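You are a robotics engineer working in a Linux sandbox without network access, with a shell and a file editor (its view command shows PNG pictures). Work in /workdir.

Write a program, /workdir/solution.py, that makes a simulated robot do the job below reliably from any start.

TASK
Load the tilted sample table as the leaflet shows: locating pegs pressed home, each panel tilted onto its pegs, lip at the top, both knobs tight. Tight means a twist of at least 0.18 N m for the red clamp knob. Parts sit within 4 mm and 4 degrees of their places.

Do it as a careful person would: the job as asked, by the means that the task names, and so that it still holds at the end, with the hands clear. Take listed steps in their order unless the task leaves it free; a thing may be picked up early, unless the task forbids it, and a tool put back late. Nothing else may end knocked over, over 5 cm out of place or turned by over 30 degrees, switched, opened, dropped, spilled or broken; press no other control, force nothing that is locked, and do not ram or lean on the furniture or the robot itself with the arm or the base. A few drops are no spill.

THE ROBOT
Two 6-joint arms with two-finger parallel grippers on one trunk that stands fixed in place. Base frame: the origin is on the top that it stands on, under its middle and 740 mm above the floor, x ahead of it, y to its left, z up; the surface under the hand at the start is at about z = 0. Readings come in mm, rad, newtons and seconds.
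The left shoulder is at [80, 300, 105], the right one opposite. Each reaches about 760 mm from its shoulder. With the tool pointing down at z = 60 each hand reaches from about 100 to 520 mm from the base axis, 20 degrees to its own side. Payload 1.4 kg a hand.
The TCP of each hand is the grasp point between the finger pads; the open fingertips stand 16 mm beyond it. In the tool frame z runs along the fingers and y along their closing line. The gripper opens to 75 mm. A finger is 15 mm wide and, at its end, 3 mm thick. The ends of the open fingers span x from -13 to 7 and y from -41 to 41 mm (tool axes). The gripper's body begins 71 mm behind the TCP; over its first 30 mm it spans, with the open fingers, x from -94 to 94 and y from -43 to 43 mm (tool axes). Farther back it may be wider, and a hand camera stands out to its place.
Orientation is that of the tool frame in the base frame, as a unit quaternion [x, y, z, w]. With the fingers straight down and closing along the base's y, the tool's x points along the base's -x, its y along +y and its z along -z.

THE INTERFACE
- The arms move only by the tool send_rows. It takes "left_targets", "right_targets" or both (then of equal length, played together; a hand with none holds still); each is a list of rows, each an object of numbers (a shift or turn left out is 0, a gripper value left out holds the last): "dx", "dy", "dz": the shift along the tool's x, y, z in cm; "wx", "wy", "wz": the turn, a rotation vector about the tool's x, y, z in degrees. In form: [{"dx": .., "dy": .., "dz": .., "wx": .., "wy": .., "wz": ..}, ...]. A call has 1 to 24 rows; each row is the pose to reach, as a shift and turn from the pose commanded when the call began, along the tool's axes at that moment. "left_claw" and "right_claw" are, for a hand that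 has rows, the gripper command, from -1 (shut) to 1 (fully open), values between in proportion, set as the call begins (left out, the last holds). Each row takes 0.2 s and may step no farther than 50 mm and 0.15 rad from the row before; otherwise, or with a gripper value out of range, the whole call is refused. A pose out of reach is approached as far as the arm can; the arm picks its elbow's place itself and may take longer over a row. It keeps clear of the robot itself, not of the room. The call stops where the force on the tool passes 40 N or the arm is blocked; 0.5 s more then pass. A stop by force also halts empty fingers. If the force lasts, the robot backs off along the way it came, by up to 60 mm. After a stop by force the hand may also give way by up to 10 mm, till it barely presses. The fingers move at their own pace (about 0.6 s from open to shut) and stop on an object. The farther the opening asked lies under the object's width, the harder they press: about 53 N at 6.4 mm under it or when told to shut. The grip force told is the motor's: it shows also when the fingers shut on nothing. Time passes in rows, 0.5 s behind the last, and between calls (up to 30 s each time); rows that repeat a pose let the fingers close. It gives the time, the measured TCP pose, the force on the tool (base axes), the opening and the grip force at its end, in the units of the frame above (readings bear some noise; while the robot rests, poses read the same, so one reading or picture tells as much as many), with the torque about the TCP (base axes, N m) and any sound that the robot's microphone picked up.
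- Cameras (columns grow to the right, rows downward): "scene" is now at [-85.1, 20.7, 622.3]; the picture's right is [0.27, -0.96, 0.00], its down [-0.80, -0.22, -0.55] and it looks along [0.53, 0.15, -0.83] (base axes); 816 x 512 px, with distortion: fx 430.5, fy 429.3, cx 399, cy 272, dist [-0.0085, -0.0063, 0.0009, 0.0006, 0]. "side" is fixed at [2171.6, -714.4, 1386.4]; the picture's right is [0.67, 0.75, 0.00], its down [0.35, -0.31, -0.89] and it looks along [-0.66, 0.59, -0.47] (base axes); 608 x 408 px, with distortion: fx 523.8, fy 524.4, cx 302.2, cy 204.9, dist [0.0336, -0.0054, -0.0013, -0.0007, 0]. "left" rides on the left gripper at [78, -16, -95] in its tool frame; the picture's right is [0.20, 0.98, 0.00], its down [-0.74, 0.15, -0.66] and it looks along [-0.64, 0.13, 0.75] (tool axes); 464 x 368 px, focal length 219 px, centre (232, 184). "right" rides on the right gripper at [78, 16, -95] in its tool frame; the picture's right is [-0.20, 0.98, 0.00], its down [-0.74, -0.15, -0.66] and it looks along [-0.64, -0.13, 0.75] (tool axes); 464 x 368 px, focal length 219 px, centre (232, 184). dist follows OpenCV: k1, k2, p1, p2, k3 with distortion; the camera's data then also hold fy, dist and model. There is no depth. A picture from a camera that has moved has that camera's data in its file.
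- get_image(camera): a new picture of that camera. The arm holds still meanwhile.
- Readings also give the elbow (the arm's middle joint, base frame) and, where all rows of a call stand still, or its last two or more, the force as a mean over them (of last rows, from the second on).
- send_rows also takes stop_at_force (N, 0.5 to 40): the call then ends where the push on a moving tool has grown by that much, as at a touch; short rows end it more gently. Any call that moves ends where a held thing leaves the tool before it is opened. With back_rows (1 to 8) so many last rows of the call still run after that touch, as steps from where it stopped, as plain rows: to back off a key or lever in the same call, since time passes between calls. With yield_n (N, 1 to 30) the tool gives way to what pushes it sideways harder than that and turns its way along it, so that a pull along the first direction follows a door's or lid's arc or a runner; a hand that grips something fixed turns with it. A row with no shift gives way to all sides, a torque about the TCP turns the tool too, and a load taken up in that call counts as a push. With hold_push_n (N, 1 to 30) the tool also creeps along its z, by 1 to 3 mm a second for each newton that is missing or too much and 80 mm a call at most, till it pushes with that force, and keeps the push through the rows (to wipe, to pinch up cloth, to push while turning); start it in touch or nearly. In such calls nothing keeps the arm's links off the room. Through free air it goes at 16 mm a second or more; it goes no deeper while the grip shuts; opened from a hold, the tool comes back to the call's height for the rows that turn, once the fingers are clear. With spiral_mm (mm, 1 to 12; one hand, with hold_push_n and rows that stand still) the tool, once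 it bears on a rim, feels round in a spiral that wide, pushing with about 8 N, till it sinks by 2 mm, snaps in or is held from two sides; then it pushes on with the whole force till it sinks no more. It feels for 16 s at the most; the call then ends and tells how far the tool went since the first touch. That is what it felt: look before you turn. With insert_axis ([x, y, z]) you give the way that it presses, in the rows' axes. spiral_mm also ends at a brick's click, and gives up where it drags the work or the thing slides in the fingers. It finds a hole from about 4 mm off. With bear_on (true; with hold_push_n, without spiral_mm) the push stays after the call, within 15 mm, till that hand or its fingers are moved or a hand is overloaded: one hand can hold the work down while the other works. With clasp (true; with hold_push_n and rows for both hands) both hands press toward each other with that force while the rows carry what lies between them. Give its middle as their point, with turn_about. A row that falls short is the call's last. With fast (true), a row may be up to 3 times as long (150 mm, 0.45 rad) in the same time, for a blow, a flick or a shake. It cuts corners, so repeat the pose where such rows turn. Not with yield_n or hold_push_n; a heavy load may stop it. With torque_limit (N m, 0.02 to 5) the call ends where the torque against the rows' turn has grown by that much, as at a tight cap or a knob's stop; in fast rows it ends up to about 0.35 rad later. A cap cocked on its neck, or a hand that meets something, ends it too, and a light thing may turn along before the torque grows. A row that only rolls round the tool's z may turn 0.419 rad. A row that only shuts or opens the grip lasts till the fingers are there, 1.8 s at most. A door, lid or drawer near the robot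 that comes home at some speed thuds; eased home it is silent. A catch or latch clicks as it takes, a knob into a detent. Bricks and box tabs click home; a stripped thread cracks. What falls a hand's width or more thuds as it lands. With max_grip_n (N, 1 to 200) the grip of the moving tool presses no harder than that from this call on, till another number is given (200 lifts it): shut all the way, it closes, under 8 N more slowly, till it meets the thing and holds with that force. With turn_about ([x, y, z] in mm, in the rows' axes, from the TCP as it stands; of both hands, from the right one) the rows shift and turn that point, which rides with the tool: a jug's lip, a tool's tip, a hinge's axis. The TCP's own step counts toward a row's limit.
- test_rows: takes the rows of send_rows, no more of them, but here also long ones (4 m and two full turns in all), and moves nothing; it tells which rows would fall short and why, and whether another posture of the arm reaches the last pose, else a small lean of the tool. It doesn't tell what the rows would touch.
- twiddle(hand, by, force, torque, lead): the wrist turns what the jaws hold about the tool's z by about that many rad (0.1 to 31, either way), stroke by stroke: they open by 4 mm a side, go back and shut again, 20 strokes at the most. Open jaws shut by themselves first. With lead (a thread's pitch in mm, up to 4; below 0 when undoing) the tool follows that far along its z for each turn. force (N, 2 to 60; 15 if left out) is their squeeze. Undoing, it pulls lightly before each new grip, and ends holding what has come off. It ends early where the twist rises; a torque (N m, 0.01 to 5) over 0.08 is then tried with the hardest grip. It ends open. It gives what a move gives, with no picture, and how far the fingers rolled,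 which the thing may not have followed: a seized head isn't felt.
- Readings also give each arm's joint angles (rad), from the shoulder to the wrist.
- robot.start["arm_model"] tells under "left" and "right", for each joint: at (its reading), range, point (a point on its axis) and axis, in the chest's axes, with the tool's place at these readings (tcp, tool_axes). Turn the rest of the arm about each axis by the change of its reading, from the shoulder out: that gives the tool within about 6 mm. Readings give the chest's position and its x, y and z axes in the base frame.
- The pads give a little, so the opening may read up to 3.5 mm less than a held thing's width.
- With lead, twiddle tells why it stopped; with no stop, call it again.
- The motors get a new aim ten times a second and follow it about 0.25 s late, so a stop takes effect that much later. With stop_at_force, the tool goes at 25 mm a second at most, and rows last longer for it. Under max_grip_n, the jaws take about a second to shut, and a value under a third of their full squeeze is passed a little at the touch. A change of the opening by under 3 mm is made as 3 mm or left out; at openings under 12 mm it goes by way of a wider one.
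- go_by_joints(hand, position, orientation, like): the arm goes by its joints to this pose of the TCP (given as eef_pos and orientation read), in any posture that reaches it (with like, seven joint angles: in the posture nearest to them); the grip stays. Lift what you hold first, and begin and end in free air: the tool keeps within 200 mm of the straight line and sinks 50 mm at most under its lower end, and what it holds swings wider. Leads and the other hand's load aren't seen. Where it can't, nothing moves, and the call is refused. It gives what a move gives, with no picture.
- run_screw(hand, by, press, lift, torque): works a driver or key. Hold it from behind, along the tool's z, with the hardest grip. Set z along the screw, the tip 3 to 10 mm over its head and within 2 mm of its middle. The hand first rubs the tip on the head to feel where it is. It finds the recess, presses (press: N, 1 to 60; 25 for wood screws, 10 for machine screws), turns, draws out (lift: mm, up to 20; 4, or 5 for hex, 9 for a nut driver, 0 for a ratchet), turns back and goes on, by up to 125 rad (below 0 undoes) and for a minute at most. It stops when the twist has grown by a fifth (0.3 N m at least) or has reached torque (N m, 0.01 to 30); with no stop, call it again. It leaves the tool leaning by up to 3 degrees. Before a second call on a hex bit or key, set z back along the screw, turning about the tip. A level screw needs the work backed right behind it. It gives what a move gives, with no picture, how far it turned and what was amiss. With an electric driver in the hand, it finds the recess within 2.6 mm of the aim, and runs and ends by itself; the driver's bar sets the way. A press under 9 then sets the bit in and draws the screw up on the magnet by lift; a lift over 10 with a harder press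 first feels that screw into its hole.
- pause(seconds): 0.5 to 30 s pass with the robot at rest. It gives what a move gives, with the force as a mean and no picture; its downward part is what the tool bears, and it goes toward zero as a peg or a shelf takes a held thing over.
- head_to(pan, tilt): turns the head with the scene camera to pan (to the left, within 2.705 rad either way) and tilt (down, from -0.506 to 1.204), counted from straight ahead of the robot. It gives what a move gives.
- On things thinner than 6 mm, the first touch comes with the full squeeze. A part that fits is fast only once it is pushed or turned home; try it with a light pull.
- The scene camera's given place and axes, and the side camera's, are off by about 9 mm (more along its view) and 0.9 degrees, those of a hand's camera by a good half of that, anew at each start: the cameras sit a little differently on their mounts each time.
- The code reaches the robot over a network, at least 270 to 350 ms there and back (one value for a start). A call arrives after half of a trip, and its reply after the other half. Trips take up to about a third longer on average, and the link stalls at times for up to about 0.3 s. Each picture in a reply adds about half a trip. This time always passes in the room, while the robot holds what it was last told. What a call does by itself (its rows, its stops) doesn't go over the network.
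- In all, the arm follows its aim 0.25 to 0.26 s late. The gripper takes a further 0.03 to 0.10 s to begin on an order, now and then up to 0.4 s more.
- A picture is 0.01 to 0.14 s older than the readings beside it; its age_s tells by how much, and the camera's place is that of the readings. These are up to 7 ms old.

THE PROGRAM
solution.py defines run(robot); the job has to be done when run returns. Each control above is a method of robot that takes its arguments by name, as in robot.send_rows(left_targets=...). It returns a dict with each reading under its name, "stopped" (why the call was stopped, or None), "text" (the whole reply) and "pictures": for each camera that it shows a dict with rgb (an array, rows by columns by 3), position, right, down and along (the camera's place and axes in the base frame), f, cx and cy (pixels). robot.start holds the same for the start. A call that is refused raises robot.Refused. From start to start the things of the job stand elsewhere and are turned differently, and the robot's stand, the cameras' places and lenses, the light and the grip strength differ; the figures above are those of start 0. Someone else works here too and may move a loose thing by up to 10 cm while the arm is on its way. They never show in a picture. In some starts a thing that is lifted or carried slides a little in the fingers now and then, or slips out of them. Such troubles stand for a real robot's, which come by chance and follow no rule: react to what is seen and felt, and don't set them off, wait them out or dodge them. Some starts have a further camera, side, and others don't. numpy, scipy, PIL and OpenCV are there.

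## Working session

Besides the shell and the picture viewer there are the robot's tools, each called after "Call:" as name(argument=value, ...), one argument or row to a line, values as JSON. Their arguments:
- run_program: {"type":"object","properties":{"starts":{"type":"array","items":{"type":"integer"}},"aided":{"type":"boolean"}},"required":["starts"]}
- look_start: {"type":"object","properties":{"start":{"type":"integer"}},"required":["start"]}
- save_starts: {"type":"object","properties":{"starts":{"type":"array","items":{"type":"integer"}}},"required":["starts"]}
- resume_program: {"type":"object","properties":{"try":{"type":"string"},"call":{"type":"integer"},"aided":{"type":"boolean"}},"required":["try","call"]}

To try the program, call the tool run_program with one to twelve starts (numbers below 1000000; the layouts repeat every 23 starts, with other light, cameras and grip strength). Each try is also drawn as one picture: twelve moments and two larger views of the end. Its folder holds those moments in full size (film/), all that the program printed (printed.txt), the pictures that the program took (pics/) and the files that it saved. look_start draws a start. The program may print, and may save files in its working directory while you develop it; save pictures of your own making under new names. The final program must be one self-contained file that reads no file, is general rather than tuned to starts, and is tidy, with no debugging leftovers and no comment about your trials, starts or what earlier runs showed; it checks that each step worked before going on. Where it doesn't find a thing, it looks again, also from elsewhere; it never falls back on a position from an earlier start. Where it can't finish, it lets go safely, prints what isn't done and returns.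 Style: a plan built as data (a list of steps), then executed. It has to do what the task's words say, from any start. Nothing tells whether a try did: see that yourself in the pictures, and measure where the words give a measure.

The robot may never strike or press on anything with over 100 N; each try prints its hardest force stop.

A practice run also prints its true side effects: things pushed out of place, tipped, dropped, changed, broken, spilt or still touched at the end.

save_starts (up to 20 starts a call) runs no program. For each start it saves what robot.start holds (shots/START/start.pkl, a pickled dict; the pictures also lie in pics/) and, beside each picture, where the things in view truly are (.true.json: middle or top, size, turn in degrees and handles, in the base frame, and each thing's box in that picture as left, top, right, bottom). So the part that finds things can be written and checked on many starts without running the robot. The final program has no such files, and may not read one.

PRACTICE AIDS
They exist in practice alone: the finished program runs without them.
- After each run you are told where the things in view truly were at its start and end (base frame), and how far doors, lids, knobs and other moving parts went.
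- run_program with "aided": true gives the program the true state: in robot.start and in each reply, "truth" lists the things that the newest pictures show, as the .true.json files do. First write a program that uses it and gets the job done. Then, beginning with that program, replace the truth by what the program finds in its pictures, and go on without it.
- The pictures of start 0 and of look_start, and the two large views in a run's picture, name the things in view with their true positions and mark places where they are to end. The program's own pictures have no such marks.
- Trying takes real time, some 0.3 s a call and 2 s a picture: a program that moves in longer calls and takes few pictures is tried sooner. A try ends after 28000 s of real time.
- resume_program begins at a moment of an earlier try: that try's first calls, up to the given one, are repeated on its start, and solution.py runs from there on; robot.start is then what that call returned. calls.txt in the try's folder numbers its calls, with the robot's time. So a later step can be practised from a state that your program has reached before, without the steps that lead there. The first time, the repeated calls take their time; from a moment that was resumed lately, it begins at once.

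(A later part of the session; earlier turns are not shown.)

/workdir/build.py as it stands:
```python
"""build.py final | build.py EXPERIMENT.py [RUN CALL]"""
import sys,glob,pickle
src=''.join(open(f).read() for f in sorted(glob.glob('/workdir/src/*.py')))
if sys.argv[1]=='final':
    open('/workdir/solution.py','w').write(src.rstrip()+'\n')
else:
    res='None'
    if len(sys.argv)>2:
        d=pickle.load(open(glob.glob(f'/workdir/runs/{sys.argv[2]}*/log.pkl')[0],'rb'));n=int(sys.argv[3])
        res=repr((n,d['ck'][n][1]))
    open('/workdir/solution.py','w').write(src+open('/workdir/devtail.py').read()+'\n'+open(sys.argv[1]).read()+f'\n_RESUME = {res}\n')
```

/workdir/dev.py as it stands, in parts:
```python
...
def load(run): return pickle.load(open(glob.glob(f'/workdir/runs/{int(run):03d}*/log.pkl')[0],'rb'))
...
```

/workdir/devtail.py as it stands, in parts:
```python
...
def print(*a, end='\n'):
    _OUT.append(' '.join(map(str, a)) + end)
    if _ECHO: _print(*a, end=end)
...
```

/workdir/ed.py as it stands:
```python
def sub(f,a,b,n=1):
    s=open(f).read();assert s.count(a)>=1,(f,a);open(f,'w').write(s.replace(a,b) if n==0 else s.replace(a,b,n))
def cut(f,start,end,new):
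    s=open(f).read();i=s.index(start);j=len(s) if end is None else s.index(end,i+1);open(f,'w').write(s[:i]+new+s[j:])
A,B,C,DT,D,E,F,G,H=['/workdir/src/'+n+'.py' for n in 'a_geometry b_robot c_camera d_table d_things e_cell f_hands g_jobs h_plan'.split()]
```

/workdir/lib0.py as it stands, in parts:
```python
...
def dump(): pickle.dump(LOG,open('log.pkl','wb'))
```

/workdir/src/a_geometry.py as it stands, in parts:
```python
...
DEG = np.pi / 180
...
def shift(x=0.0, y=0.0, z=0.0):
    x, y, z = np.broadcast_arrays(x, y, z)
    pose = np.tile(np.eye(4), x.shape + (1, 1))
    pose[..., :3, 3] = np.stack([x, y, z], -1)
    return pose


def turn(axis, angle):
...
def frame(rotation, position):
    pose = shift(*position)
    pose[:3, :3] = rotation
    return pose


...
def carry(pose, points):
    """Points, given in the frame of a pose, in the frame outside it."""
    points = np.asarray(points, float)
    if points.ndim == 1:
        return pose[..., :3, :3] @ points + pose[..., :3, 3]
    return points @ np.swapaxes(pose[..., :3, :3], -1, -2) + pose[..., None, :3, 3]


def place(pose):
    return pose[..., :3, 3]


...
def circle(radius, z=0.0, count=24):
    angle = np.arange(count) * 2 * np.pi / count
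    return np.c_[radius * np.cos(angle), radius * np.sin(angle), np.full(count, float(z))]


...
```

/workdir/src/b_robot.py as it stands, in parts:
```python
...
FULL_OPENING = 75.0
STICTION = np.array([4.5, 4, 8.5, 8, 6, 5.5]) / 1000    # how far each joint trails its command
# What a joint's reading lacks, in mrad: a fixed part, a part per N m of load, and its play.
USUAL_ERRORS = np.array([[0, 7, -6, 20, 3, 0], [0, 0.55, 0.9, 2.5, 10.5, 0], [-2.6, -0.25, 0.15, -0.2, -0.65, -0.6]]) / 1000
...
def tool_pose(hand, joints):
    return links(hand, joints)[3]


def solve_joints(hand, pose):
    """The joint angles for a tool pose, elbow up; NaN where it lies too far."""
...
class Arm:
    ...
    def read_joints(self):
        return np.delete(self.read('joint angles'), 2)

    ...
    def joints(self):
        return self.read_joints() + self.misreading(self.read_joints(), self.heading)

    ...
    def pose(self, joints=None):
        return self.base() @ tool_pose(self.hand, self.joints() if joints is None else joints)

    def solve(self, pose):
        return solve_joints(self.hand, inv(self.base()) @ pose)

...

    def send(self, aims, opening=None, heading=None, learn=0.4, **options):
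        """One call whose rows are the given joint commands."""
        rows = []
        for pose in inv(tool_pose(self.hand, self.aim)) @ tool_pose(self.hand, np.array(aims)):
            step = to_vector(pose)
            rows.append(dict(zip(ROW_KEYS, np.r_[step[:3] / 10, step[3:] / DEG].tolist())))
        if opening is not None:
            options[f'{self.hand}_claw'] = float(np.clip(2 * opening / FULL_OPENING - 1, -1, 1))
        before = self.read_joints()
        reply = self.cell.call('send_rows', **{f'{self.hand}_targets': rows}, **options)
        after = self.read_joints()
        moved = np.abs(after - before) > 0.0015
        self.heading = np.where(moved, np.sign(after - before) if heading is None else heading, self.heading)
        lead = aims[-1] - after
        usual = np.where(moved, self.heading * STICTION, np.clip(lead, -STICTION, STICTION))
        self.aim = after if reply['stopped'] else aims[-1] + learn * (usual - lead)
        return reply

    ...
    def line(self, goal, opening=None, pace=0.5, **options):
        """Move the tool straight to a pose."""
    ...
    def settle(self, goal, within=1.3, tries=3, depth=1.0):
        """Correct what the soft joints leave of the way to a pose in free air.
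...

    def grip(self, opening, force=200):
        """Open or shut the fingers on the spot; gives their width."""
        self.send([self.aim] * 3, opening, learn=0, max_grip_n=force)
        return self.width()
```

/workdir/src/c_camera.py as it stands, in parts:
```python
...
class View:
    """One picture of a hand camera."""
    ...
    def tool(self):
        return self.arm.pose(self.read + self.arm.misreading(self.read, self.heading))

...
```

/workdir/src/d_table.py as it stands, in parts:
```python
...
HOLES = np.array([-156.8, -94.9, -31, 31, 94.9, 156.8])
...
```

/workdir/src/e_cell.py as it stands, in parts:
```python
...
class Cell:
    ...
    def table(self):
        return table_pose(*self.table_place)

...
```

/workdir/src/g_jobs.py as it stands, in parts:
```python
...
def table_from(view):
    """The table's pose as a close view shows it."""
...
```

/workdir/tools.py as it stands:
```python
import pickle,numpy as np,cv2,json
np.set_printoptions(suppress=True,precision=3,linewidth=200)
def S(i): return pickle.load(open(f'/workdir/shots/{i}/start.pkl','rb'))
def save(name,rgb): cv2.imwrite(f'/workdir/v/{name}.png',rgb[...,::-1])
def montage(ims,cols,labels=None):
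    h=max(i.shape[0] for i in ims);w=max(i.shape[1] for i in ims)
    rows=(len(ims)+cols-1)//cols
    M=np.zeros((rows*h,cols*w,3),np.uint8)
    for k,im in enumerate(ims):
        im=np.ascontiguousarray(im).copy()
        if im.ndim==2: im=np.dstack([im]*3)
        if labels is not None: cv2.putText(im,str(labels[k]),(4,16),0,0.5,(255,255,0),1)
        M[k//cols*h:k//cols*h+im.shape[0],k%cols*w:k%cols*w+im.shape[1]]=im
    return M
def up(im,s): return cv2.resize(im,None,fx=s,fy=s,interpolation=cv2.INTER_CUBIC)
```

```bash
cd /workdir && cat runs/017*/out.txt
```

```text
table 110 0.84 [-0.26 -0.32  0.8 ]
--- over call 89 t 190.3
[0 0] [ 1.19 -0.79  2.38] [ 0.28  0.52 -4.09] IN [1 2 2 3 5 6]
[0 0] [-0.34 -1.79  0.99] [-0.31  1.1  -3.49]  [-1  4  4 -8 -2 -6]
[0 0] [0.5  3.88 4.96] [-1.04  5.53 -1.46]  [-2 -8  0  1  3  5]
[0 0] [-1.42  5.    5.85] [ 0.14  2.15 -2.74]  [ -2  -3 -14   9   0   6]
[0 0] [-0.1   1.87  3.63] [-0.42  4.73 -2.23]  [-1 -1 -3  1  2 -2]
[0 0] [-0.56  1.65  4.67] [-0.45  4.7  -2.83]  [ 1 -3 -2  3  2 12]
[0.05 1.98] [-0.65  5.14  4.34] [-0.77  5.69 -2.22]  [-1 -4 -4 -1  3 -4]
[-1.57  1.97] [-2.43  5.02  4.74] [-2.57  4.73 -2.15]  [ 0 -3 -6  2  2  0]
[-0.83 -0.34] [-0.77 -0.25  2.68] [-0.98  2.65 -2.19]  [0 0 0 0 1 4]
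[ 1.44 -0.4 ] [ 1.08 -0.1   2.87] [ 0.02  3.2  -2.6 ]  [ 0  1 -1 -1  0 -1]
[ 0.22 -2.08] [-1.12  1.27  6.08] [-0.13  1.05 -3.32]  [ 1 -7 -4  1  1  2]
[1.12 0.17] [1.08 0.5  4.11] [ 1.79  4.02 -3.33]  [ 2 -1 -1  4  3  6]
[-0.75  1.27] [-1.22  4.62  5.42] [-2.81  4.85 -2.12]  [-3 -9 -2 -1 -5 -6]
[-0.87 -0.2 ] [-0.9   0.51  3.08] [-0.96  4.16 -2.73]  [ 0 -2  2 -3  2  4]
[-1.61 -0.43] [-1.05  2.42  3.69] [-2.74  3.07 -2.22]  [-3 -5 -1  1  1  0]
[-1.3  -1.05] [-1.49 -1.65  2.81] [-0.67 -1.62 -3.17]  [ 1  2 -1  1  2  4]
[ 1.1  -0.97] [-0.25 -0.67  4.07] [-0.24  3.14 -2.33]  [ 3 -1 -1 -1  1  7]
[-0.07  2.12] [-0.37  7.36  6.3 ] [-0.71  7.08 -2.3 ]  [-3 -9 -7  5 -1 -4]
[2.03 0.99] [3.13 1.99 3.89] [-0.86  6.18 -1.85]  [-1 -1 -5 10  1  3]
[ 0.18 -0.98] [0.13 3.09 4.99] [-0.78  3.24 -2.04]  [-2 -6 -4  3  1  4]
[-1.49  2.07] [-2.06  5.7   5.23] [-2.02  5.51 -2.33]  [-2 -7 -4  1 -1 -2]
[ 0.07 -1.69] [-0.95 -1.48  3.37] [-1.48  0.7  -2.72]  [ 1  3 -6  4 -1  7]
[0.54 1.22] [-0.47  4.97  6.47] [ 0.23  5.75 -2.71]  [ 1 -6 -9  8  3  6]
[0.5  1.84] [0.81 3.73 2.86] [-1.41  6.92 -1.39]  [-3 -2 -1 -2  1 -5]
[-2.03  0.13] [-1.56  2.71  3.67] [-2.71  3.82 -2.6 ]  [-2 -6  3 -4  1 -3]
[-0.18 -1.93] [-0.96  0.46  4.61] [-1.11 -0.2  -2.54]  [  1   2 -12  11   4   6]
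[0.62 1.55] [-0.04  4.33  4.09] [-1.22  6.16 -1.77]  [-3 -5 -1 -3 -3 -2]
[ 0.41 -1.06] [ 0.53 -0.11  3.48] [ 0.63  3.34 -2.63]  [ 0 -4  3 -3  1  1]
[1.5  0.04] [ 2.38 -1.06  1.83] [ 2.24  2.34 -2.75]  [0 3 2 0 3 1]
[0.05 1.11] [-0.49  6.17  5.17] [-1.6   6.11 -2.01]  [-4 -7 -6  3 -2  7]
[-1.55  1.41] [-2.27  5.09  5.98] [-2.35  5.75 -2.87]  [ 0 -8 -4  2  1  0]
[0.81 1.26] [0.31 2.64 3.63] [ 0.29  4.47 -2.63]  [ 1  1 -6  5  4  4]
[-1.36  1.33] [-2.52  5.85  6.07] [-1.68  5.08 -2.48]  [-1 -6 -9  6  0  4]
[-1.36 -1.84] [-2.47  1.45  4.85] [-3.06  2.41 -2.12]  [-1 -3 -7  2  0  1]
[1.56 1.59] [0.72 2.46 4.72] [ 1.15  5.2  -2.19]  [ 3  0 -7  6  3  1]
[ 1.66 -0.12] [1.67 2.14 4.14] [ 1.06  3.95 -2.33]  [-1 -4 -1  1  2  2]
```

```bash
cd /workdir && cat > exp/e4.py <<'E'
def experiment(cell):
    arm = cell.right
    arm.line(arm.pose() @ shift(z=-30))
    rng = np.random.default_rng(2); mid = arm.aim.copy(); out = []
    for k in range(330):
        size = np.exp(rng.uniform(np.log(0.002), np.log(0.05), 6)) * rng.choice([-1, 1], 6)
        size = np.where(np.abs(arm.aim + size - mid) > 0.05, -size, size)
        mode = k % 3; a0 = arm.aim.copy(); q0 = arm.read_joints()
        rows = [[1], [1 / 3, 2 / 3, 1], [1, 1, 1, 1]][mode]
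        arm.send([a0 + s * size for s in rows], learn=0)
        out.append((mode, a0, arm.aim.copy(), q0, arm.read_joints()))
    _pk.dump(out, open('id.pkl', 'wb'))
E
python3 build.py exp/e4.py 017 89
```

```text
(no output)
```

Call:
resume_program(
  try="017_start0",
  call=89,
)

```text
start 0: the program ran to its end; ended at 644 s after 331 calls; force stops 0; side effects: tt peg2 is still touched; picture: runs/018_start0/film.png
truly, at the start (base frame, mm): silver sample panel middle [152.0, 460.0, 41.0], turned -122.0 degrees; gold sample panel middle [440.0, 510.0, 41.0], turned -112.0 degrees; black sample panel middle [523.0, -87.0, 41.0], turned -61.0 degrees; white locating peg middle [220.0, 33.0, 10.0], turned -3.0 degrees; white locating peg middle [277.0, 3.0, 10.0], turned -16.0 degrees; white locating peg middle [238.0, -120.0, 25.0], turned -90.0 degrees; white locating peg middle [292.0, -120.0, 25.0], turned -90.0 degrees; white locating peg middle [277.0, -253.0, 10.0], turned 42.0 degrees; white locating peg middle [292.0, -172.0, 25.0], turned -90.0 degrees; red clamp knob middle [417.0, -219.0, 13.0], turned -47.0 degrees; red clamp knob middle [435.0, -332.0, 13.0], turned -76.0 degrees; peg block middle [265.0, -120.0, 10.0], turned -90.0 degrees; panel rest middle [152.0, 460.0, 15.0], turned -122.0 degrees; panel rest middle [523.0, -87.0, 15.0], turned -61.0 degrees; panel rest middle [440.0, 510.0, 15.0], turned -112.0 degrees; batch tag carton middle [700.0, -435.0, 45.0], turned -101.0 degrees
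truly, at the end (base frame, mm): silver sample panel middle [152.0, 460.0, 41.0], turned -122.0 degrees; gold sample panel middle [440.0, 510.0, 41.0], turned -112.0 degrees; black sample panel middle [523.0, -87.0, 41.0], turned -61.0 degrees; white locating peg middle [220.0, 33.0, 10.0], turned -3.0 degrees; white locating peg middle [277.0, 3.0, 10.0], turned -16.0 degrees; white locating peg middle [269.0, 99.0, 138.0], turned -96.0 degrees; white locating peg middle [292.0, -120.0, 25.0], turned -90.0 degrees; white locating peg middle [277.0, -253.0, 10.0], turned 42.0 degrees; white locating peg middle [329.0, 43.0, 67.0], turned -57.0 degrees; red clamp knob middle [417.0, -219.0, 13.0], turned -47.0 degrees; red clamp knob middle [435.0, -332.0, 13.0], turned -76.0 degrees; peg block middle [265.0, -120.0, 10.0], turned -90.0 degrees; panel rest middle [152.0, 460.0, 15.0], turned -122.0 degrees; panel rest middle [440.0, 510.0, 15.0], turned -112.0 degrees; panel rest middle [523.0, -87.0, 15.0], turned -61.0 degrees

calls 420 pictures 0 cpu 0.9
```

```bash
cd /workdir && cat >> tools.py <<'E'
def scatter(x,y,xr,yr,col=None,size=(460,330),title=''):
    im=np.full((size[1],size[0],3),255,np.uint8)
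    fx=lambda v:int((v-xr[0])/(xr[1]-xr[0])*size[0]);fy=lambda v:int((yr[1]-v)/(yr[1]-yr[0])*size[1])
    def ticks(r):
        st=10**np.floor(np.log10((r[1]-r[0])/3));st*=[1,2,5][int(np.searchsorted([9,18],(r[1]-r[0])/st))];return np.arange(np.ceil(r[0]/st)*st,r[1],st)
    for t in ticks(xr): cv2.line(im,(fx(t),0),(fx(t),size[1]),(215,)*3 if abs(t)>1e-9 else (120,)*3);cv2.putText(im,f'{t:g}',(fx(t),size[1]-3),0,.35,(0,0,0))
    for t in ticks(yr): cv2.line(im,(0,fy(t)),(size[0],fy(t)),(215,)*3 if abs(t)>1e-9 else (120,)*3);cv2.putText(im,f'{t:g}',(2,fy(t)),0,.35,(0,0,0))
    C=[(220,0,0),(0,150,0),(0,0,255),(200,120,0),(150,0,150),(0,0,0)]
    for i in range(len(x)): cv2.circle(im,(fx(x[i]),fy(y[i])),2,C[int(col[i])%6 if col is not None else 0],-1)
    cv2.putText(im,title,(40,14),0,.5,(0,0,0));cv2.rectangle(im,(0,0),(size[0]-1,size[1]-1),(0,0,0));return im
E
python3 - <<'E'
from dev import *
o=pickle.load(open(glob.glob('runs/018*/id.pkl')[0],'rb'))
m,a0,a1,q0,q1=(np.array(x) for x in zip(*o))
save('a',montage([scatter((a1-q0)[:,j]*1000,(a1-q1)[:,j]*1000,(-60,60),(-25,25),m,(600,400),f'j{j+1} lag after vs lag before') for j in range(6)],3))
E
```

```text
(no output)
```

View /workdir/v/a.png

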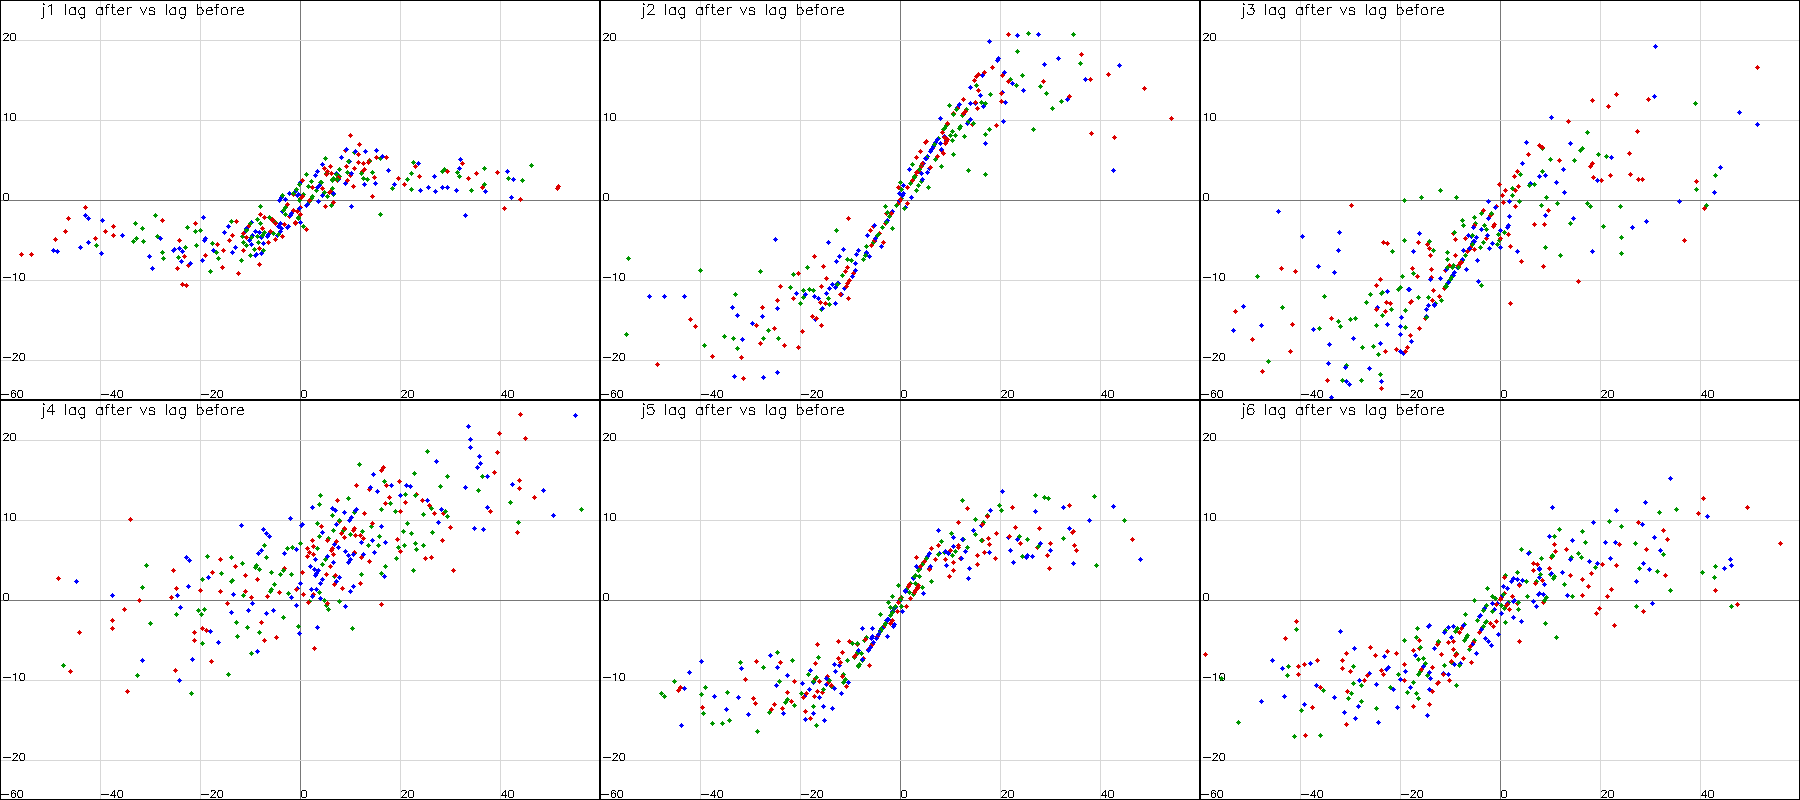

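```bash
cd /workdir && python3 - <<'E'
from dev import *
o=pickle.load(open(glob.glob('runs/018*/id.pkl')[0],'rb'))
m,a0,a1,q0,q1=(np.array(x) for x in zip(*o))
x=(a1-q0)*1000;y=(a1-q1)*1000;R=[]
for j in range(6):
    f=lambda p:p[0]+p[1]*np.tanh((x[:,j]-p[0])/p[2])-y[:,j]
    s=least_squares(f,[0,10,10]);R.append(-s.fun);print(j+1,s.x,s.fun.std().round(2),'autocorr',[round(np.corrcoef(s.fun[k:],s.fun[:-k])[0,1],2) for k in (1,2,5,20)])
R=np.array(R).T;print(np.corrcoef(R.T))
for j in range(6):
    A=np.c_[np.tanh((q1-q0)*100),(q1-q1.mean(0))*20,np.ones(len(R))];c=np.linalg.lstsq(A,R[:,j],rcond=None)[0];print(j+1,c.round(1),(R[:,j]-A@c).std().round(2))
save('a',montage([scatter(np.arange(len(R)),R[:,j],(0,330),(-15,15),m,(600,300),f'j{j+1} residual vs call') for j in range(6)]+[scatter(q1[:,j]*1000,R[:,j],(q1[:,j].min()*1000,q1[:,j].max()*1000),(-15,15),x[:,j]>0,(600,300),f'j{j+1} residual vs angle') for j in range(6)],3))
E
```

```text
1 [-1.06  4.32  6.36] 1.8 autocorr [np.float64(0.19), np.float64(0.06), np.float64(0.07), np.float64(-0.01)]
2 [ 0.05 15.98 16.22] 2.78 autocorr [np.float64(0.08), np.float64(0.12), np.float64(0.16), np.float64(0.14)]
3 [-5.86 10.24 15.82] 4.64 autocorr [np.float64(0.23), np.float64(0.24), np.float64(-0.04), np.float64(0.13)]
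4 [ 5.68  9.2  25.98] 4.24 autocorr [np.float64(0.02), np.float64(0.11), np.float64(0.06), np.float64(-0.03)]
5 [-1.75 10.14 10.76] 1.97 autocorr [np.float64(-0.05), np.float64(-0.0), np.float64(0.11), np.float64(-0.03)]
6 [-2.4   8.   13.07] 2.98 autocorr [np.float64(0.05), np.float64(0.11), np.float64(-0.0), np.float64(-0.06)]
[[ 1.    0.1  -0.01  0.12  0.35  0.31]
 [ 0.1   1.   -0.39  0.3   0.1   0.29]
 [-0.01 -0.39  1.   -0.59 -0.02 -0.28]
 [ 0.12  0.3  -0.59  1.    0.06  0.47]
 [ 0.35  0.1  -0.02  0.06  1.    0.2 ]
 [ 0.31  0.29 -0.28  0.47  0.2   1.  ]]
1 [-0.4 -0.5 -0.2 -0.2 -0.1 -0.2  0.1  0.5  0.   0.1  0.5 -0.2  0. ] 1.74
2 [-0.1 -1.2  0.5  0.1 -0.4 -0.4 -0.1 -1.6 -0.5 -0.2  0.8  0.1  0. ] 2.55
3 [ 1.   0.7 -1.9 -0.4  0.5  0.2 -0.5  1.  -1.1  0.7 -1.8  0.2 -0. ] 4.28
4 [-1.1 -0.9  1.6 -1.3 -0.8 -0.4 -0.7  0.3  0.4 -1.3  1.4 -0.   0. ] 3.72
5 [ 0.1 -0.2 -0.2 -0.1 -0.7  0.2 -0.5  0.3  0.1 -0.1  0.2 -0.3  0. ] 1.91
6 [-1.1 -0.9  0.4 -0.  -0.2 -0.5 -0.4 -0.   0.1 -0.3  0.9 -0.3  0. ] 2.78
```

View /workdir/v/a.png

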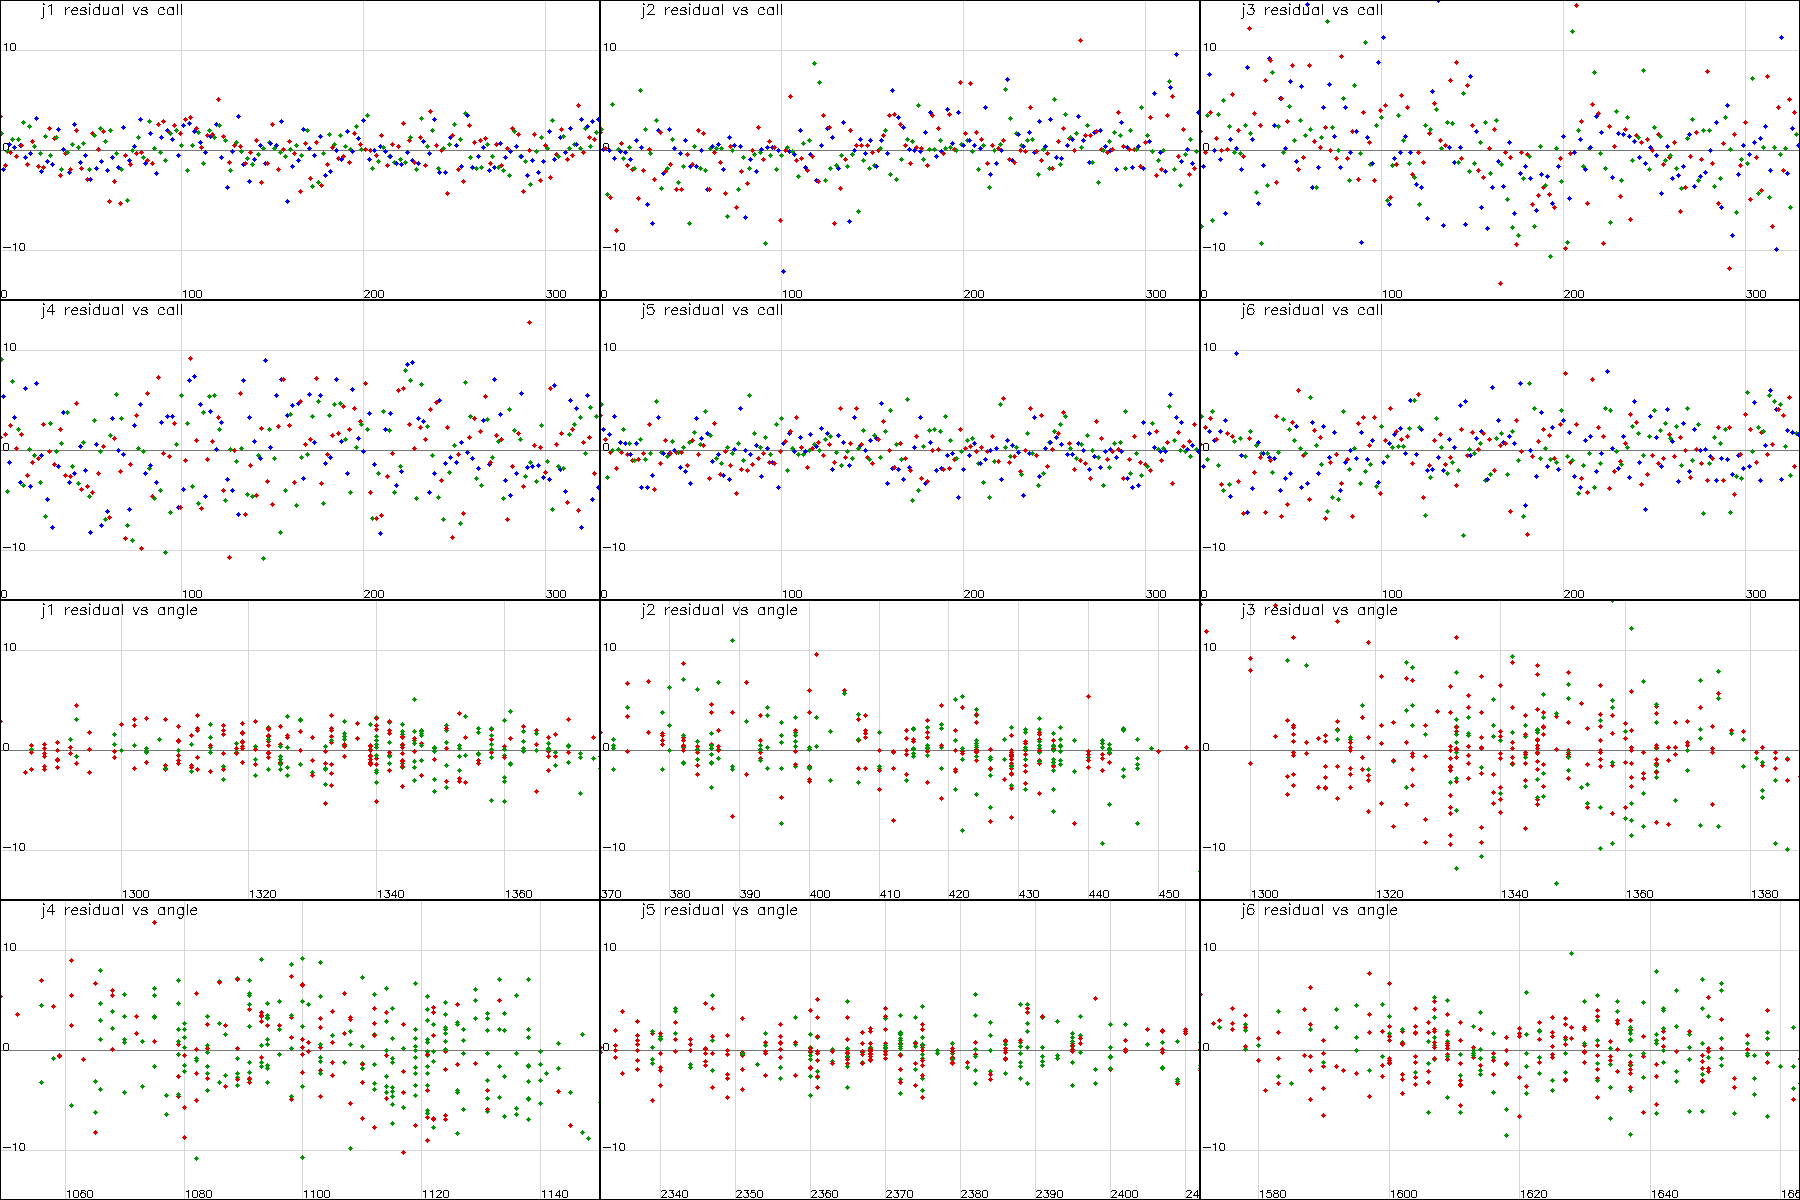

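```bash
cd /workdir && python3 - <<'E'
from dev import *
o=pickle.load(open(glob.glob('runs/018*/id.pkl')[0],'rb'))
m,a0,a1,q0,q1=(np.array(x) for x in zip(*o))
for j in range(6):
    u,c=np.unique(np.round(q1[:,j]*1000).astype(int),return_counts=True);print(j+1,np.diff(u)[:45].tolist())
x=(a1-q0)*1000;y=(a1-q1)*1000;st=(a1-a0)*1000
for j in range(6):
    def f(p):
        xe=x[:,j]+p[3]*0
        ex=np.c_[np.tanh(st/15),(a1-a1.mean(0))*50]@p[4:]
        return p[0]+ex+p[1]*np.tanh((xe-ex-p[0])/p[2])-y[:,j]
    s=least_squares(f,np.r_[0,10,10,0,np.zeros(12)]);print(j+1,s.x.round(1),s.fun.std().round(2))
d=load(18)
# pose reading against the joint readings
E=[]
for n,kw,r in d['log'][2:]:
    P=frame(Rotation.from_quat(r['right_orientation']).as_matrix(),r['right_eef_pos']);q=np.delete(r['right_joint angles'],2);E.append((solve_joints('right',P)-q)*1000)
print(np.std(E,0),np.mean(E,0))
for k in range(100,118): print(m[k],st[k].round().astype(int),((q1-q0)[k]*1000).round().astype(int),y[k].round().astype(int))
E
```

```text
1 [4, 1, 2, 2, 2, 1, 2, 4, 1, 2, 2, 2, 1, 2, 2, 1, 2, 2, 2, 1, 2, 2, 2, 1, 2, 2, 2, 1, 2, 2, 2, 1, 2, 2, 2, 1, 2, 2, 2, 1, 2, 2, 2, 1, 2]
2 [2, 2, 3, 2, 1, 2, 2, 2, 1, 2, 2, 2, 1, 2, 2, 2, 1, 2, 2, 2, 1, 2, 2, 2, 1, 2, 2, 2, 1, 2, 2, 2, 1, 2, 2, 2, 1, 2, 2, 2, 1, 2, 2, 2, 1]
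3 [1, 7, 4, 2, 1, 2, 2, 1, 2, 2, 2, 1, 2, 2, 2, 1, 2, 2, 2, 1, 2, 2, 2, 1, 2, 2, 2, 1, 2, 2, 2, 1, 2, 2, 2, 1, 2, 2, 2, 1, 2, 2, 2, 1, 2]
4 [3, 4, 2, 1, 2, 2, 2, 1, 2, 2, 2, 1, 2, 2, 2, 1, 2, 2, 2, 1, 2, 2, 2, 1, 2, 2, 2, 1, 2, 2, 2, 1, 2, 2, 2, 1, 2, 2, 2, 1, 2, 2, 1, 2, 2]
5 [2, 1, 2, 2, 1, 2, 2, 2, 1, 2, 2, 2, 1, 2, 2, 2, 1, 2, 2, 2, 1, 2, 2, 2, 1, 2, 2, 2, 1, 2, 2, 2, 1, 2, 2, 2, 1, 2, 2, 2, 3, 2, 2, 1, 2]
6 [2, 1, 2, 2, 2, 1, 2, 2, 2, 1, 2, 2, 1, 2, 2, 2, 1, 2, 2, 2, 1, 2, 2, 2, 1, 2, 2, 2, 1, 2, 2, 2, 1, 2, 2, 2, 1, 2, 2, 2, 1, 2, 2, 2, 1]
1 [-1.1  9.  12.8 98.7 -5.  -0.2 -0.4  0.   0.2 -0.2 -0.1  0.1  0.1 -0.   0.2 -0. ] 1.69
2 [   -0.     14.8    14.5 -1034.4    -0.6     2.8     1.      0.4    -1.1    -0.6    -0.     -1.4    -0.6     0.3     0.7     0. ] 2.52
3 [ -6.   11.3  17.2 492.8   2.1   0.2  -1.   -1.5   1.5   0.1  -0.7   0.1   0.1  -0.2  -1.2  -0. ] 4.42
4 [   5.7    9.3   27.1 -184.3   -1.9   -0.1    0.9    0.2   -1.4   -0.2    0.     0.3   -0.    -0.2    0.8    0. ] 4.05
5 [ -1.7  10.9  11.8 127.5   0.1  -0.5  -0.2   0.3  -1.2   0.5  -0.1   0.2   0.1  -0.1   0.4  -0.2] 1.92
6 [  -2.4    8.2   13.6 -437.7   -1.4   -0.4    0.2    0.5   -0.3   -0.2   -0.1   -0.1    0.     0.1    0.6    0.1] 2.85
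[0.71 1.21 1.92 2.07 1.   1.37] [ 0.03  0.01 -0.12  0.12  0.    0.01]
1 [ 5 39 13 -5 12 12] [  6   5  10 -19   9  -2] [ 3 12  6  5 11  0]
2 [ -3  31 -39   2  23  46] [ -2  39 -28   5  25  42] [ 2  4 -4  2  9  4]
0 [-49  -7  32  24  14 -45] [-44   0  19  16  14 -31] [-2 -3  9 11  9 -9]
1 [37 -9 33 -4 -5 -7] [33 -2 42 -2  3 -7] [ 1 -9 -1  9  2 -9]
2 [-3 -7 -4  6 -7 41] [-3 -4  6 -1 -2 26] [  1 -12 -10  16  -4   6]
0 [ 8 -5 12 28 -5 21] [  3 -10   8  21  -3  18] [ 6 -7 -6 23 -6 10]
1 [ -9   4  -4  -2 -34 -16] [ -1   0   0  14 -28  -2] [ -2  -3 -10   7 -12  -5]
2 [-13  -3  12 -14   8   6] [-11   0   4 -16   0   0] [-3 -7 -2  9 -4  1]
0 [ -4  -3 -47  35  -6  -9] [ -5   0 -32  29  -5  -4] [ -2  -9 -17  15  -5  -4]
1 [-29  22  -2   2   8   2] [-28   5 -10  13   1   0] [ -4   8 -10   4   2  -1]
2 [ -5   4   3 -12   3   4] [ -5   0   0 -14   0   0] [-4 12 -6  6  5  3]
0 [ 43 -28  -8   6  -4 -26] [ 36  -3  -9  10   0 -15] [  3 -13  -6   2   2  -9]
1 [ 33  20  13 -22 -21   2] [ 35   0   5 -22  -8  -2] [  2   8   2   3 -12  -4]
2 [-10 -23   4 -19 -25   6] [ -3  -2   4 -11 -25   2] [ -5 -14   2  -5 -12   0]
0 [-34  10  -2 -39  13  -4] [-35   2  -2 -40   2  -2] [-4 -5  2 -4 -1 -2]
1 [-6 14 -6 -3 -2 -7] [ -7   0   2 -14   0  -5] [-3  9 -6  7 -3 -4]
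2 [ 27 -16 -47  29  41 -10] [ 19   0 -37  19  28 -11] [  5  -7 -16  17  10  -3]
0 [  9 -22   4  -3 -10   2] [  9 -13   0   5   0   2] [  5 -16 -12  10   0  -3]
```

```bash
cd /workdir && python3 - <<'E'
from ed import *
sub(B,"STICTION = np.array([4.5, 4, 8.5, 8, 6, 5.5])","STICTION = np.array([4.5, 9, 10, 7.5, 8.5, 7])")
sub(B,"learn=0.4","learn=0.25")
sub(B,"aims[-1] + learn * (usual - lead)","aims[-1] + learn * np.clip(usual - lead, -0.012, 0.012)")
E
python3 - <<'E'
from dev import *
d=load(18);E=[];E2=[]
for n,kw,r in d['log'][2:]:
    q=np.delete(r['right_joint angles'],2);E.append(place(tool_pose('right',q))-r['right_eef_pos'])
    q=np.round(q/(DEG/10))*DEG/10;E2.append(place(tool_pose('right',q))-r['right_eef_pos'])
print(np.std(E,0),np.std(E2,0))
E
cat > exp/e5.py <<'E'
def experiment(cell):
    arm = cell.right; seat = shift(HOLES[4]); peg = arm.held
    view = View(arm); table = table_from(view); home = table @ seat @ turn(Z, np.arctan2(*(inv(table) @ arm.pose() @ peg.pose)[1::-1, 0])) @ inv(peg.pose)
    at = lambda x, y, z: table @ shift(x, y, z + 14) @ inv(table) @ home
    tip = lambda: carry(inv(table @ seat) @ arm.pose() @ peg.pose, [0, 0, -14])
    tilt = lambda: (inv(table) @ arm.pose() @ peg.pose)[:2, 2] * 1000
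    for k in range(24):
        arm.line(at(0, 0, 3), pace=0.3); arm.settle(at(0, 0, 3), depth=0.3); a = tip(); t0 = cell.reading['time']
        if k % 2:
            r = arm.send([arm.aim] * 3, hold_push_n=4, spiral_mm=4, learn=0); s = (r['stopped'] or '')[30:50]
            print('spiral', a, tip(), tilt().round(), round(cell.reading['time'] - t0), r.get('heard'), s, r['right_mean force'])
            if not r['stopped']: arm.aim = arm.read_joints()
        else:
            arm.send([arm.aim + s * (arm.solve(at(0, 0, -8)) - arm.solve(at(0, 0, 3))) for s in (0.3, 0.6, 1)], learn=0); s = f'{tip()}'
            for n in range(4):
                if tip()[2] < -4: break
                mid = arm.aim + arm.solve(at(0, 0, 0)) - arm.solve(at(*tip()[:2] * 0.8, 0)); q0 = arm.solve(at(0, 0, 0))
                th = np.arange(24) * 2 * np.pi / 8; rad = np.r_[np.linspace(2, 6, 16), np.linspace(6, 0, 8)]
                arm.send([mid + arm.solve(at(r * np.cos(t), r * np.sin(t), 0)) - q0 for r, t in zip(rad, th)], learn=0); s += f' {tip()}'
            print('own   ', a, s, tilt().round(), round(cell.reading['time'] - t0), cell.reading['right_ft_force'])
        arm.line(at(0, 0, 25), learn=0)
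E
python3 build.py exp/e5.py 017 89
```

```text
[0.28 0.23 0.28] [0.24 0.21 0.26]
```

Call:
resume_program(
  try="017_start0",
  call=89,
)

```text
start 0: the program ran to its end; ended at 604 s after 140 calls; force stops 0; side effects: tt peg2 is still touched; picture: runs/019_start0/film.png
truly, at the start (base frame, mm): silver sample panel middle [152.0, 460.0, 41.0], turned -122.0 degrees; gold sample panel middle [440.0, 510.0, 41.0], turned -112.0 degrees; black sample panel middle [523.0, -87.0, 41.0], turned -61.0 degrees; white locating peg middle [220.0, 33.0, 10.0], turned -3.0 degrees; white locating peg middle [277.0, 3.0, 10.0], turned -16.0 degrees; white locating peg middle [238.0, -120.0, 25.0], turned -90.0 degrees; white locating peg middle [292.0, -120.0, 25.0], turned -90.0 degrees; white locating peg middle [277.0, -253.0, 10.0], turned 42.0 degrees; white locating peg middle [292.0, -172.0, 25.0], turned -90.0 degrees; red clamp knob middle [417.0, -219.0, 13.0], turned -47.0 degrees; red clamp knob middle [435.0, -332.0, 13.0], turned -76.0 degrees; peg block middle [265.0, -120.0, 10.0], turned -90.0 degrees; panel rest middle [152.0, 460.0, 15.0], turned -122.0 degrees; panel rest middle [523.0, -87.0, 15.0], turned -61.0 degrees; panel rest middle [440.0, 510.0, 15.0], turned -112.0 degrees; batch tag carton middle [700.0, -435.0, 45.0], turned -101.0 degrees
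truly, at the end (base frame, mm): silver sample panel middle [152.0, 460.0, 41.0], turned -122.0 degrees; gold sample panel middle [440.0, 510.0, 41.0], turned -112.0 degrees; black sample panel middle [523.0, -87.0, 41.0], turned -61.0 degrees; white locating peg middle [220.0, 33.0, 10.0], turned -3.0 degrees; white locating peg middle [277.0, 3.0, 10.0], turned -16.0 degrees; white locating peg middle [298.0, 104.0, 91.0], turned -97.0 degrees; white locating peg middle [292.0, -120.0, 25.0], turned -90.0 degrees; white locating peg middle [277.0, -253.0, 10.0], turned 42.0 degrees; white locating peg middle [329.0, 43.0, 67.0], turned -57.0 degrees; red clamp knob middle [417.0, -219.0, 13.0], turned -47.0 degrees; red clamp knob middle [435.0, -332.0, 13.0], turned -76.0 degrees; peg block middle [265.0, -120.0, 10.0], turned -90.0 degrees; panel rest middle [152.0, 460.0, 15.0], turned -122.0 degrees; panel rest middle [523.0, -87.0, 15.0], turned -61.0 degrees; panel rest middle [440.0, 510.0, 15.0], turned -112.0 degrees
1 [-5.5, 0.6, 5.6]
spiral [-9.51  4.75 -3.48] [-10.38   3.29  -5.21] [53.  8.] 19 None  [-6.13, -1.77, 5.67]
own    [ 0.48 10.48 -5.52] [ 0.46 10.75 -6.12] [ -6. -25.] 1 [-5.5, -5.5, 6.0]
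spiral [ 4.33  3.32 -5.67] [  0.16  -0.85 -11.82] [  6. -19.] 16 None  it sank and bears a [-5.29, -1.73, 6.12]

calls 229 pictures 1 cpu 0.9
```

```bash
cd /workdir && cat runs/019*/out.txt
```

```text
table 109 0.83 [-0.44 -0.45  0.79]
own    [ 0.78 -1.03  1.66] [-1.2  -0.21 -2.61] [-0.19 -1.   -3.59] [ 0.4   0.57 -5.97] [3. 0.] 13 [-2.0, 1.1, 3.2]
spiral [0.06 0.11 1.16] [  0.32   0.43 -13.4 ] [-6.  5.] 19 None  [-5.76, -2.35, 6.04]
own    [  0.98   0.9  -11.11] [  0.1   -0.45 -10.93] [-12. -11.] 1 [-3.3, 0.5, 5.2]
spiral [-11.78   2.72  -2.55] [-12.75   1.2   -3.08] [44. 16.] 17 None  [-5.55, -1.85, 6.57]
own    [-1.6  -2.86 -2.55] [-1.68 -3.16 -3.69] [-1.74 -2.81 -3.22] [-1.86 -2.79 -3.22] [-2.2  -3.06 -3.47] [-1.98 -2.   -3.15] [62. 71.] 24 [-4.4, 3.0, 4.1]
spiral [ 0.53 -4.62 -3.34] [-4.63 -9.5  -4.07] [90. 42.] 18 None  [-5.45, -0.86, 6.33]
own    [10.13  2.98 -4.56] [10.02  2.86 -4.92] [-20. -19.] 2 [-5.2, 5.3, 8.7]
spiral [11.12  1.22 -4.99] [ 7.34  1.46 -4.19] [ 19. -16.] 18 None  [-6.2, -1.67, 5.71]
own    [ 3.58  6.17 -5.26] [ 3.46  6.05 -5.59] [ -6. -13.] 2 [-4.5, -0.3, 9.6]
spiral [ 2.41  3.78 -4.56] [  0.74  -0.42 -14.38] [-4.  2.] 19 None  [-5.71, -1.76, 5.96]
own    [-6.84 -0.93 -3.5 ] [-6.57 -1.52 -4.64] [33. 19.] 2 [-6.6, -0.9, 5.8]
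spiral [-12.06   1.57  -3.13] [-12.31   1.46  -4.01] [48. 27.] 18 None  [-5.76, -1.51, 6.61]
own    [ 0.39 -2.51 -4.85] [-0.07 -2.12 -5.38] [27. 19.] 1 [-4.0, 5.2, 9.3]
spiral [-1.3  -3.04 -3.68] [-4.49 -3.54 -4.69] [101.  51.] 18 None  [-5.75, -0.74, 6.13]
own    [ 7.84  4.73 -5.19] [ 8.05  4.72 -5.83] [-14. -12.] 2 [-4.2, 3.0, 5.9]
spiral [ 7.13  6.48 -4.83] [ 3.86  3.76 -5.38] [ 30. -24.] 18 None  [-5.98, -1.03, 5.67]
own    [ 3.82  6.28 -5.  ] [ 3.39  4.53 -4.97] [  0. -18.] 2 [-3.6, 1.5, 6.0]
spiral [ 4.36  3.27 -5.32] [  1.81   0.23 -10.77] [-13. -21.] 10 None  it sank and bears a [-5.21, -1.21, 5.95]
own    [ 0.42 -0.44  2.75] [ 0.03 -0.96 -6.18] [-0.  8.] 2 [-0.8, 0.9, 3.0]
spiral [-0.38 -0.8   3.27] [ -0.06  -0.9  -14.84] [-12.   9.] 19 None  [-5.68, -2.95, 6.13]
own    [-12.74   0.13  -4.55] [-12.17  -0.19  -5.61] [57. 18.] 1 [-5.5, 0.6, 5.6]
spiral [-9.51  4.75 -3.48] [-10.38   3.29  -5.21] [53.  8.] 19 None  [-6.13, -1.77, 5.67]
own    [ 0.48 10.48 -5.52] [ 0.46 10.75 -6.12] [ -6. -25.] 1 [-5.5, -5.5, 6.0]
spiral [ 4.33  3.32 -5.67] [  0.16  -0.85 -11.82] [  6. -19.] 16 None  it sank and bears a [-5.29, -1.73, 6.12]
```

```bash
cd /workdir && python3 - <<'E'
from dev import *
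d=load(18);o=pickle.load(open(glob.glob('runs/018*/id.pkl')[0],'rb'))
m,a0,a1,q0,q1=(np.array(x) for x in zip(*o));T=[]
for (n,kw,r),q in zip(d['log'][2:],q1):
    P=tool_pose('right',q);J=[]
    for j in range(6):
        Q=tool_pose('right',q+1e-5*np.eye(6)[j]);J.append(np.r_[(place(Q)-place(P))/1000,Rotation.from_matrix(Q[:3,:3]@P[:3,:3].T).as_rotvec()]/1e-5)
    T.append(np.array(J)@np.r_[r['right_ft_force'],r['right_moment']])
T=np.array(T);L=a1-q1
for j in range(6):
    c=np.polyfit(L[:,j],T[:,j],1);print(j+1,c,np.corrcoef(L[:,j],T[:,j])[0,1].round(2),T[:,j].std())
save('a',montage([scatter(L[:,j]*1000,T[:,j],(-25,25),(-4*T[:,j].std(),4*T[:,j].std()),m,(500,300),f'j{j+1} torque vs lag') for j in range(6)],3))
E
```

```text
1 [-48.16  -0.11] -0.25 0.7804277382036529
2 [-16.41   0.28] -0.25 0.7297073128025992
3 [-80.27  -0.24] -0.48 1.3603063723722517
4 [-15.77   0.19] -0.11 0.9657784221287085
5 [-4.85 -0.06] -0.21 0.1803559469339542
6 [-5.03 -0.03] -0.17 0.19566258480575716
```

View /workdir/v/a.png

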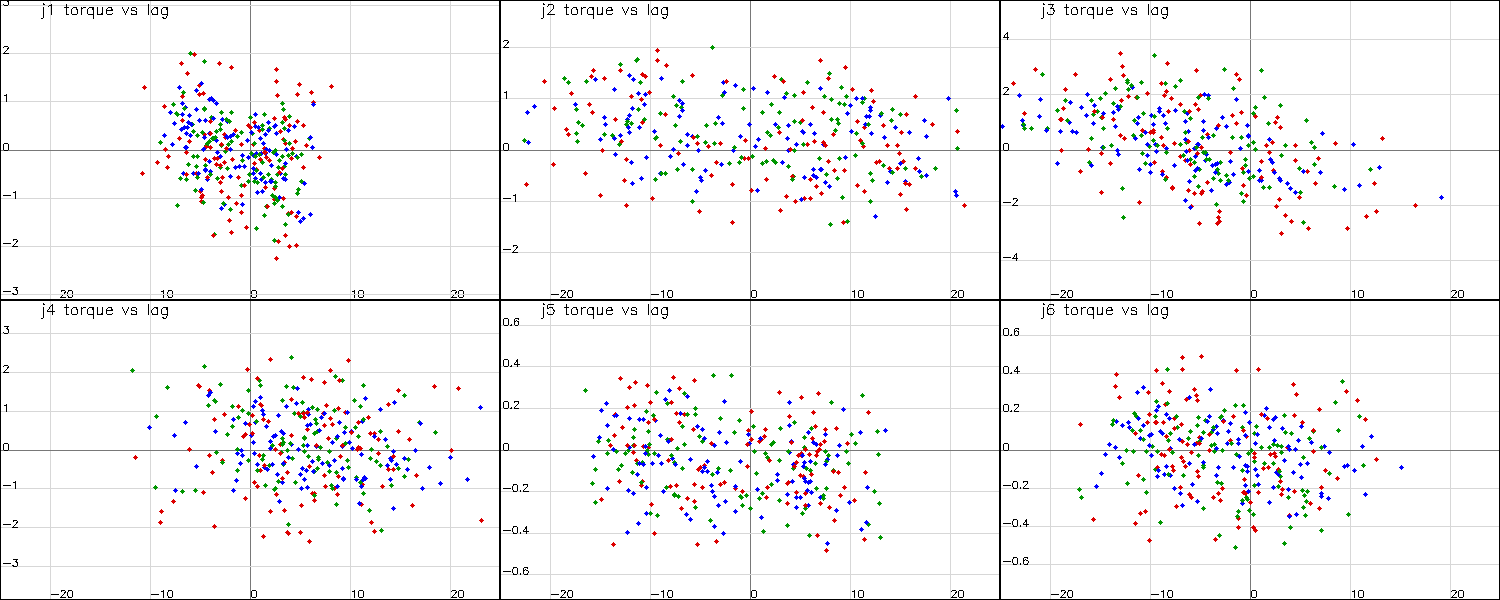

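```bash
cd /workdir && python3 - <<'E'
from ed import *
sub(B,"# What a joint's reading lacks","STIFFNESS = np.array([80, 80, 80, 10, 10, 10])          # in N m per rad\n# What a joint's reading lacks")
sub(B,"    def grip(self","""    def strain(self, forces, point):
        \"\"\"The joint offsets at which the soft joints bear with forces on a point of the tool.\"\"\"
        nudged = carry(self.pose(self.joints() + 1e-4 * np.eye(6)), point)
        return 10 * np.asarray(forces) @ (nudged - carry(self.pose(), point)).T / STIFFNESS

    def grip(self""")
E
cat > exp/e5.py <<'E'
def experiment(cell):
    arm = cell.right; seat = shift(HOLES[4]); peg = arm.held
    view = View(arm); table = table_from(view); home = table @ seat @ turn(Z, np.arctan2(*(inv(table) @ arm.pose() @ peg.pose)[1::-1, 0])) @ inv(peg.pose)
    at = lambda x, y, z: table @ shift(x, y, z + 14) @ inv(table) @ home
    tip = lambda: carry(inv(table @ seat) @ arm.pose() @ peg.pose, [0, 0, -14]).round(1)
    tilt = lambda: ((inv(table) @ arm.pose() @ peg.pose)[:2, 2] * 1000).round()
    point = carry(peg.pose, [0, 0, -14]); rng = np.random.default_rng(3); R = table[:3, :3]
    for k in range(20):
        e = rng.normal(size=2) * 1.8
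        arm.line(at(*e, 3), pace=0.3); arm.settle(at(*e, 3), depth=0.3); a = tip(); t0 = cell.reading['time']
        base = arm.aim + arm.solve(at(*e, -3)) - arm.solve(at(*e, 3))
        N = [3, 5][k % 2]
        arm.send([(arm.aim + base) / 2, base] + list(base + arm.strain(np.outer([0.3, 0.6, 1], [0, 0, -N]) @ R.T, point)), learn=0); s = f'{tip()}'
        for n in range(4):
            if tip()[2] < -6: break
            th = np.arange(24) * 2 * np.pi / 8; f = np.r_[np.linspace(0.5, 1, 20), 0.7, 0.4, 0.2, 0] * N * (0.3 + 0.15 * n)
            arm.send(base + arm.strain(np.c_[f * np.cos(th), f * np.sin(th), -N + 0 * f] @ R.T, point), learn=0); s += f' {tip()}'
        print(N, e.round(1), a, s, tilt())
        if k < 19: arm.send([base], learn=0); arm.line(at(*e, 25), learn=0)
    for N in (10, 15, 20):
        r = arm.send([base + arm.strain(R @ [0, 0, -N], point)] * 3, learn=0); print(N, tip(), tilt(), r.get('heard'), r['right_mean force'], r['stopped'])
E
python3 build.py exp/e5.py 017 89
```

```text
(no output)
```

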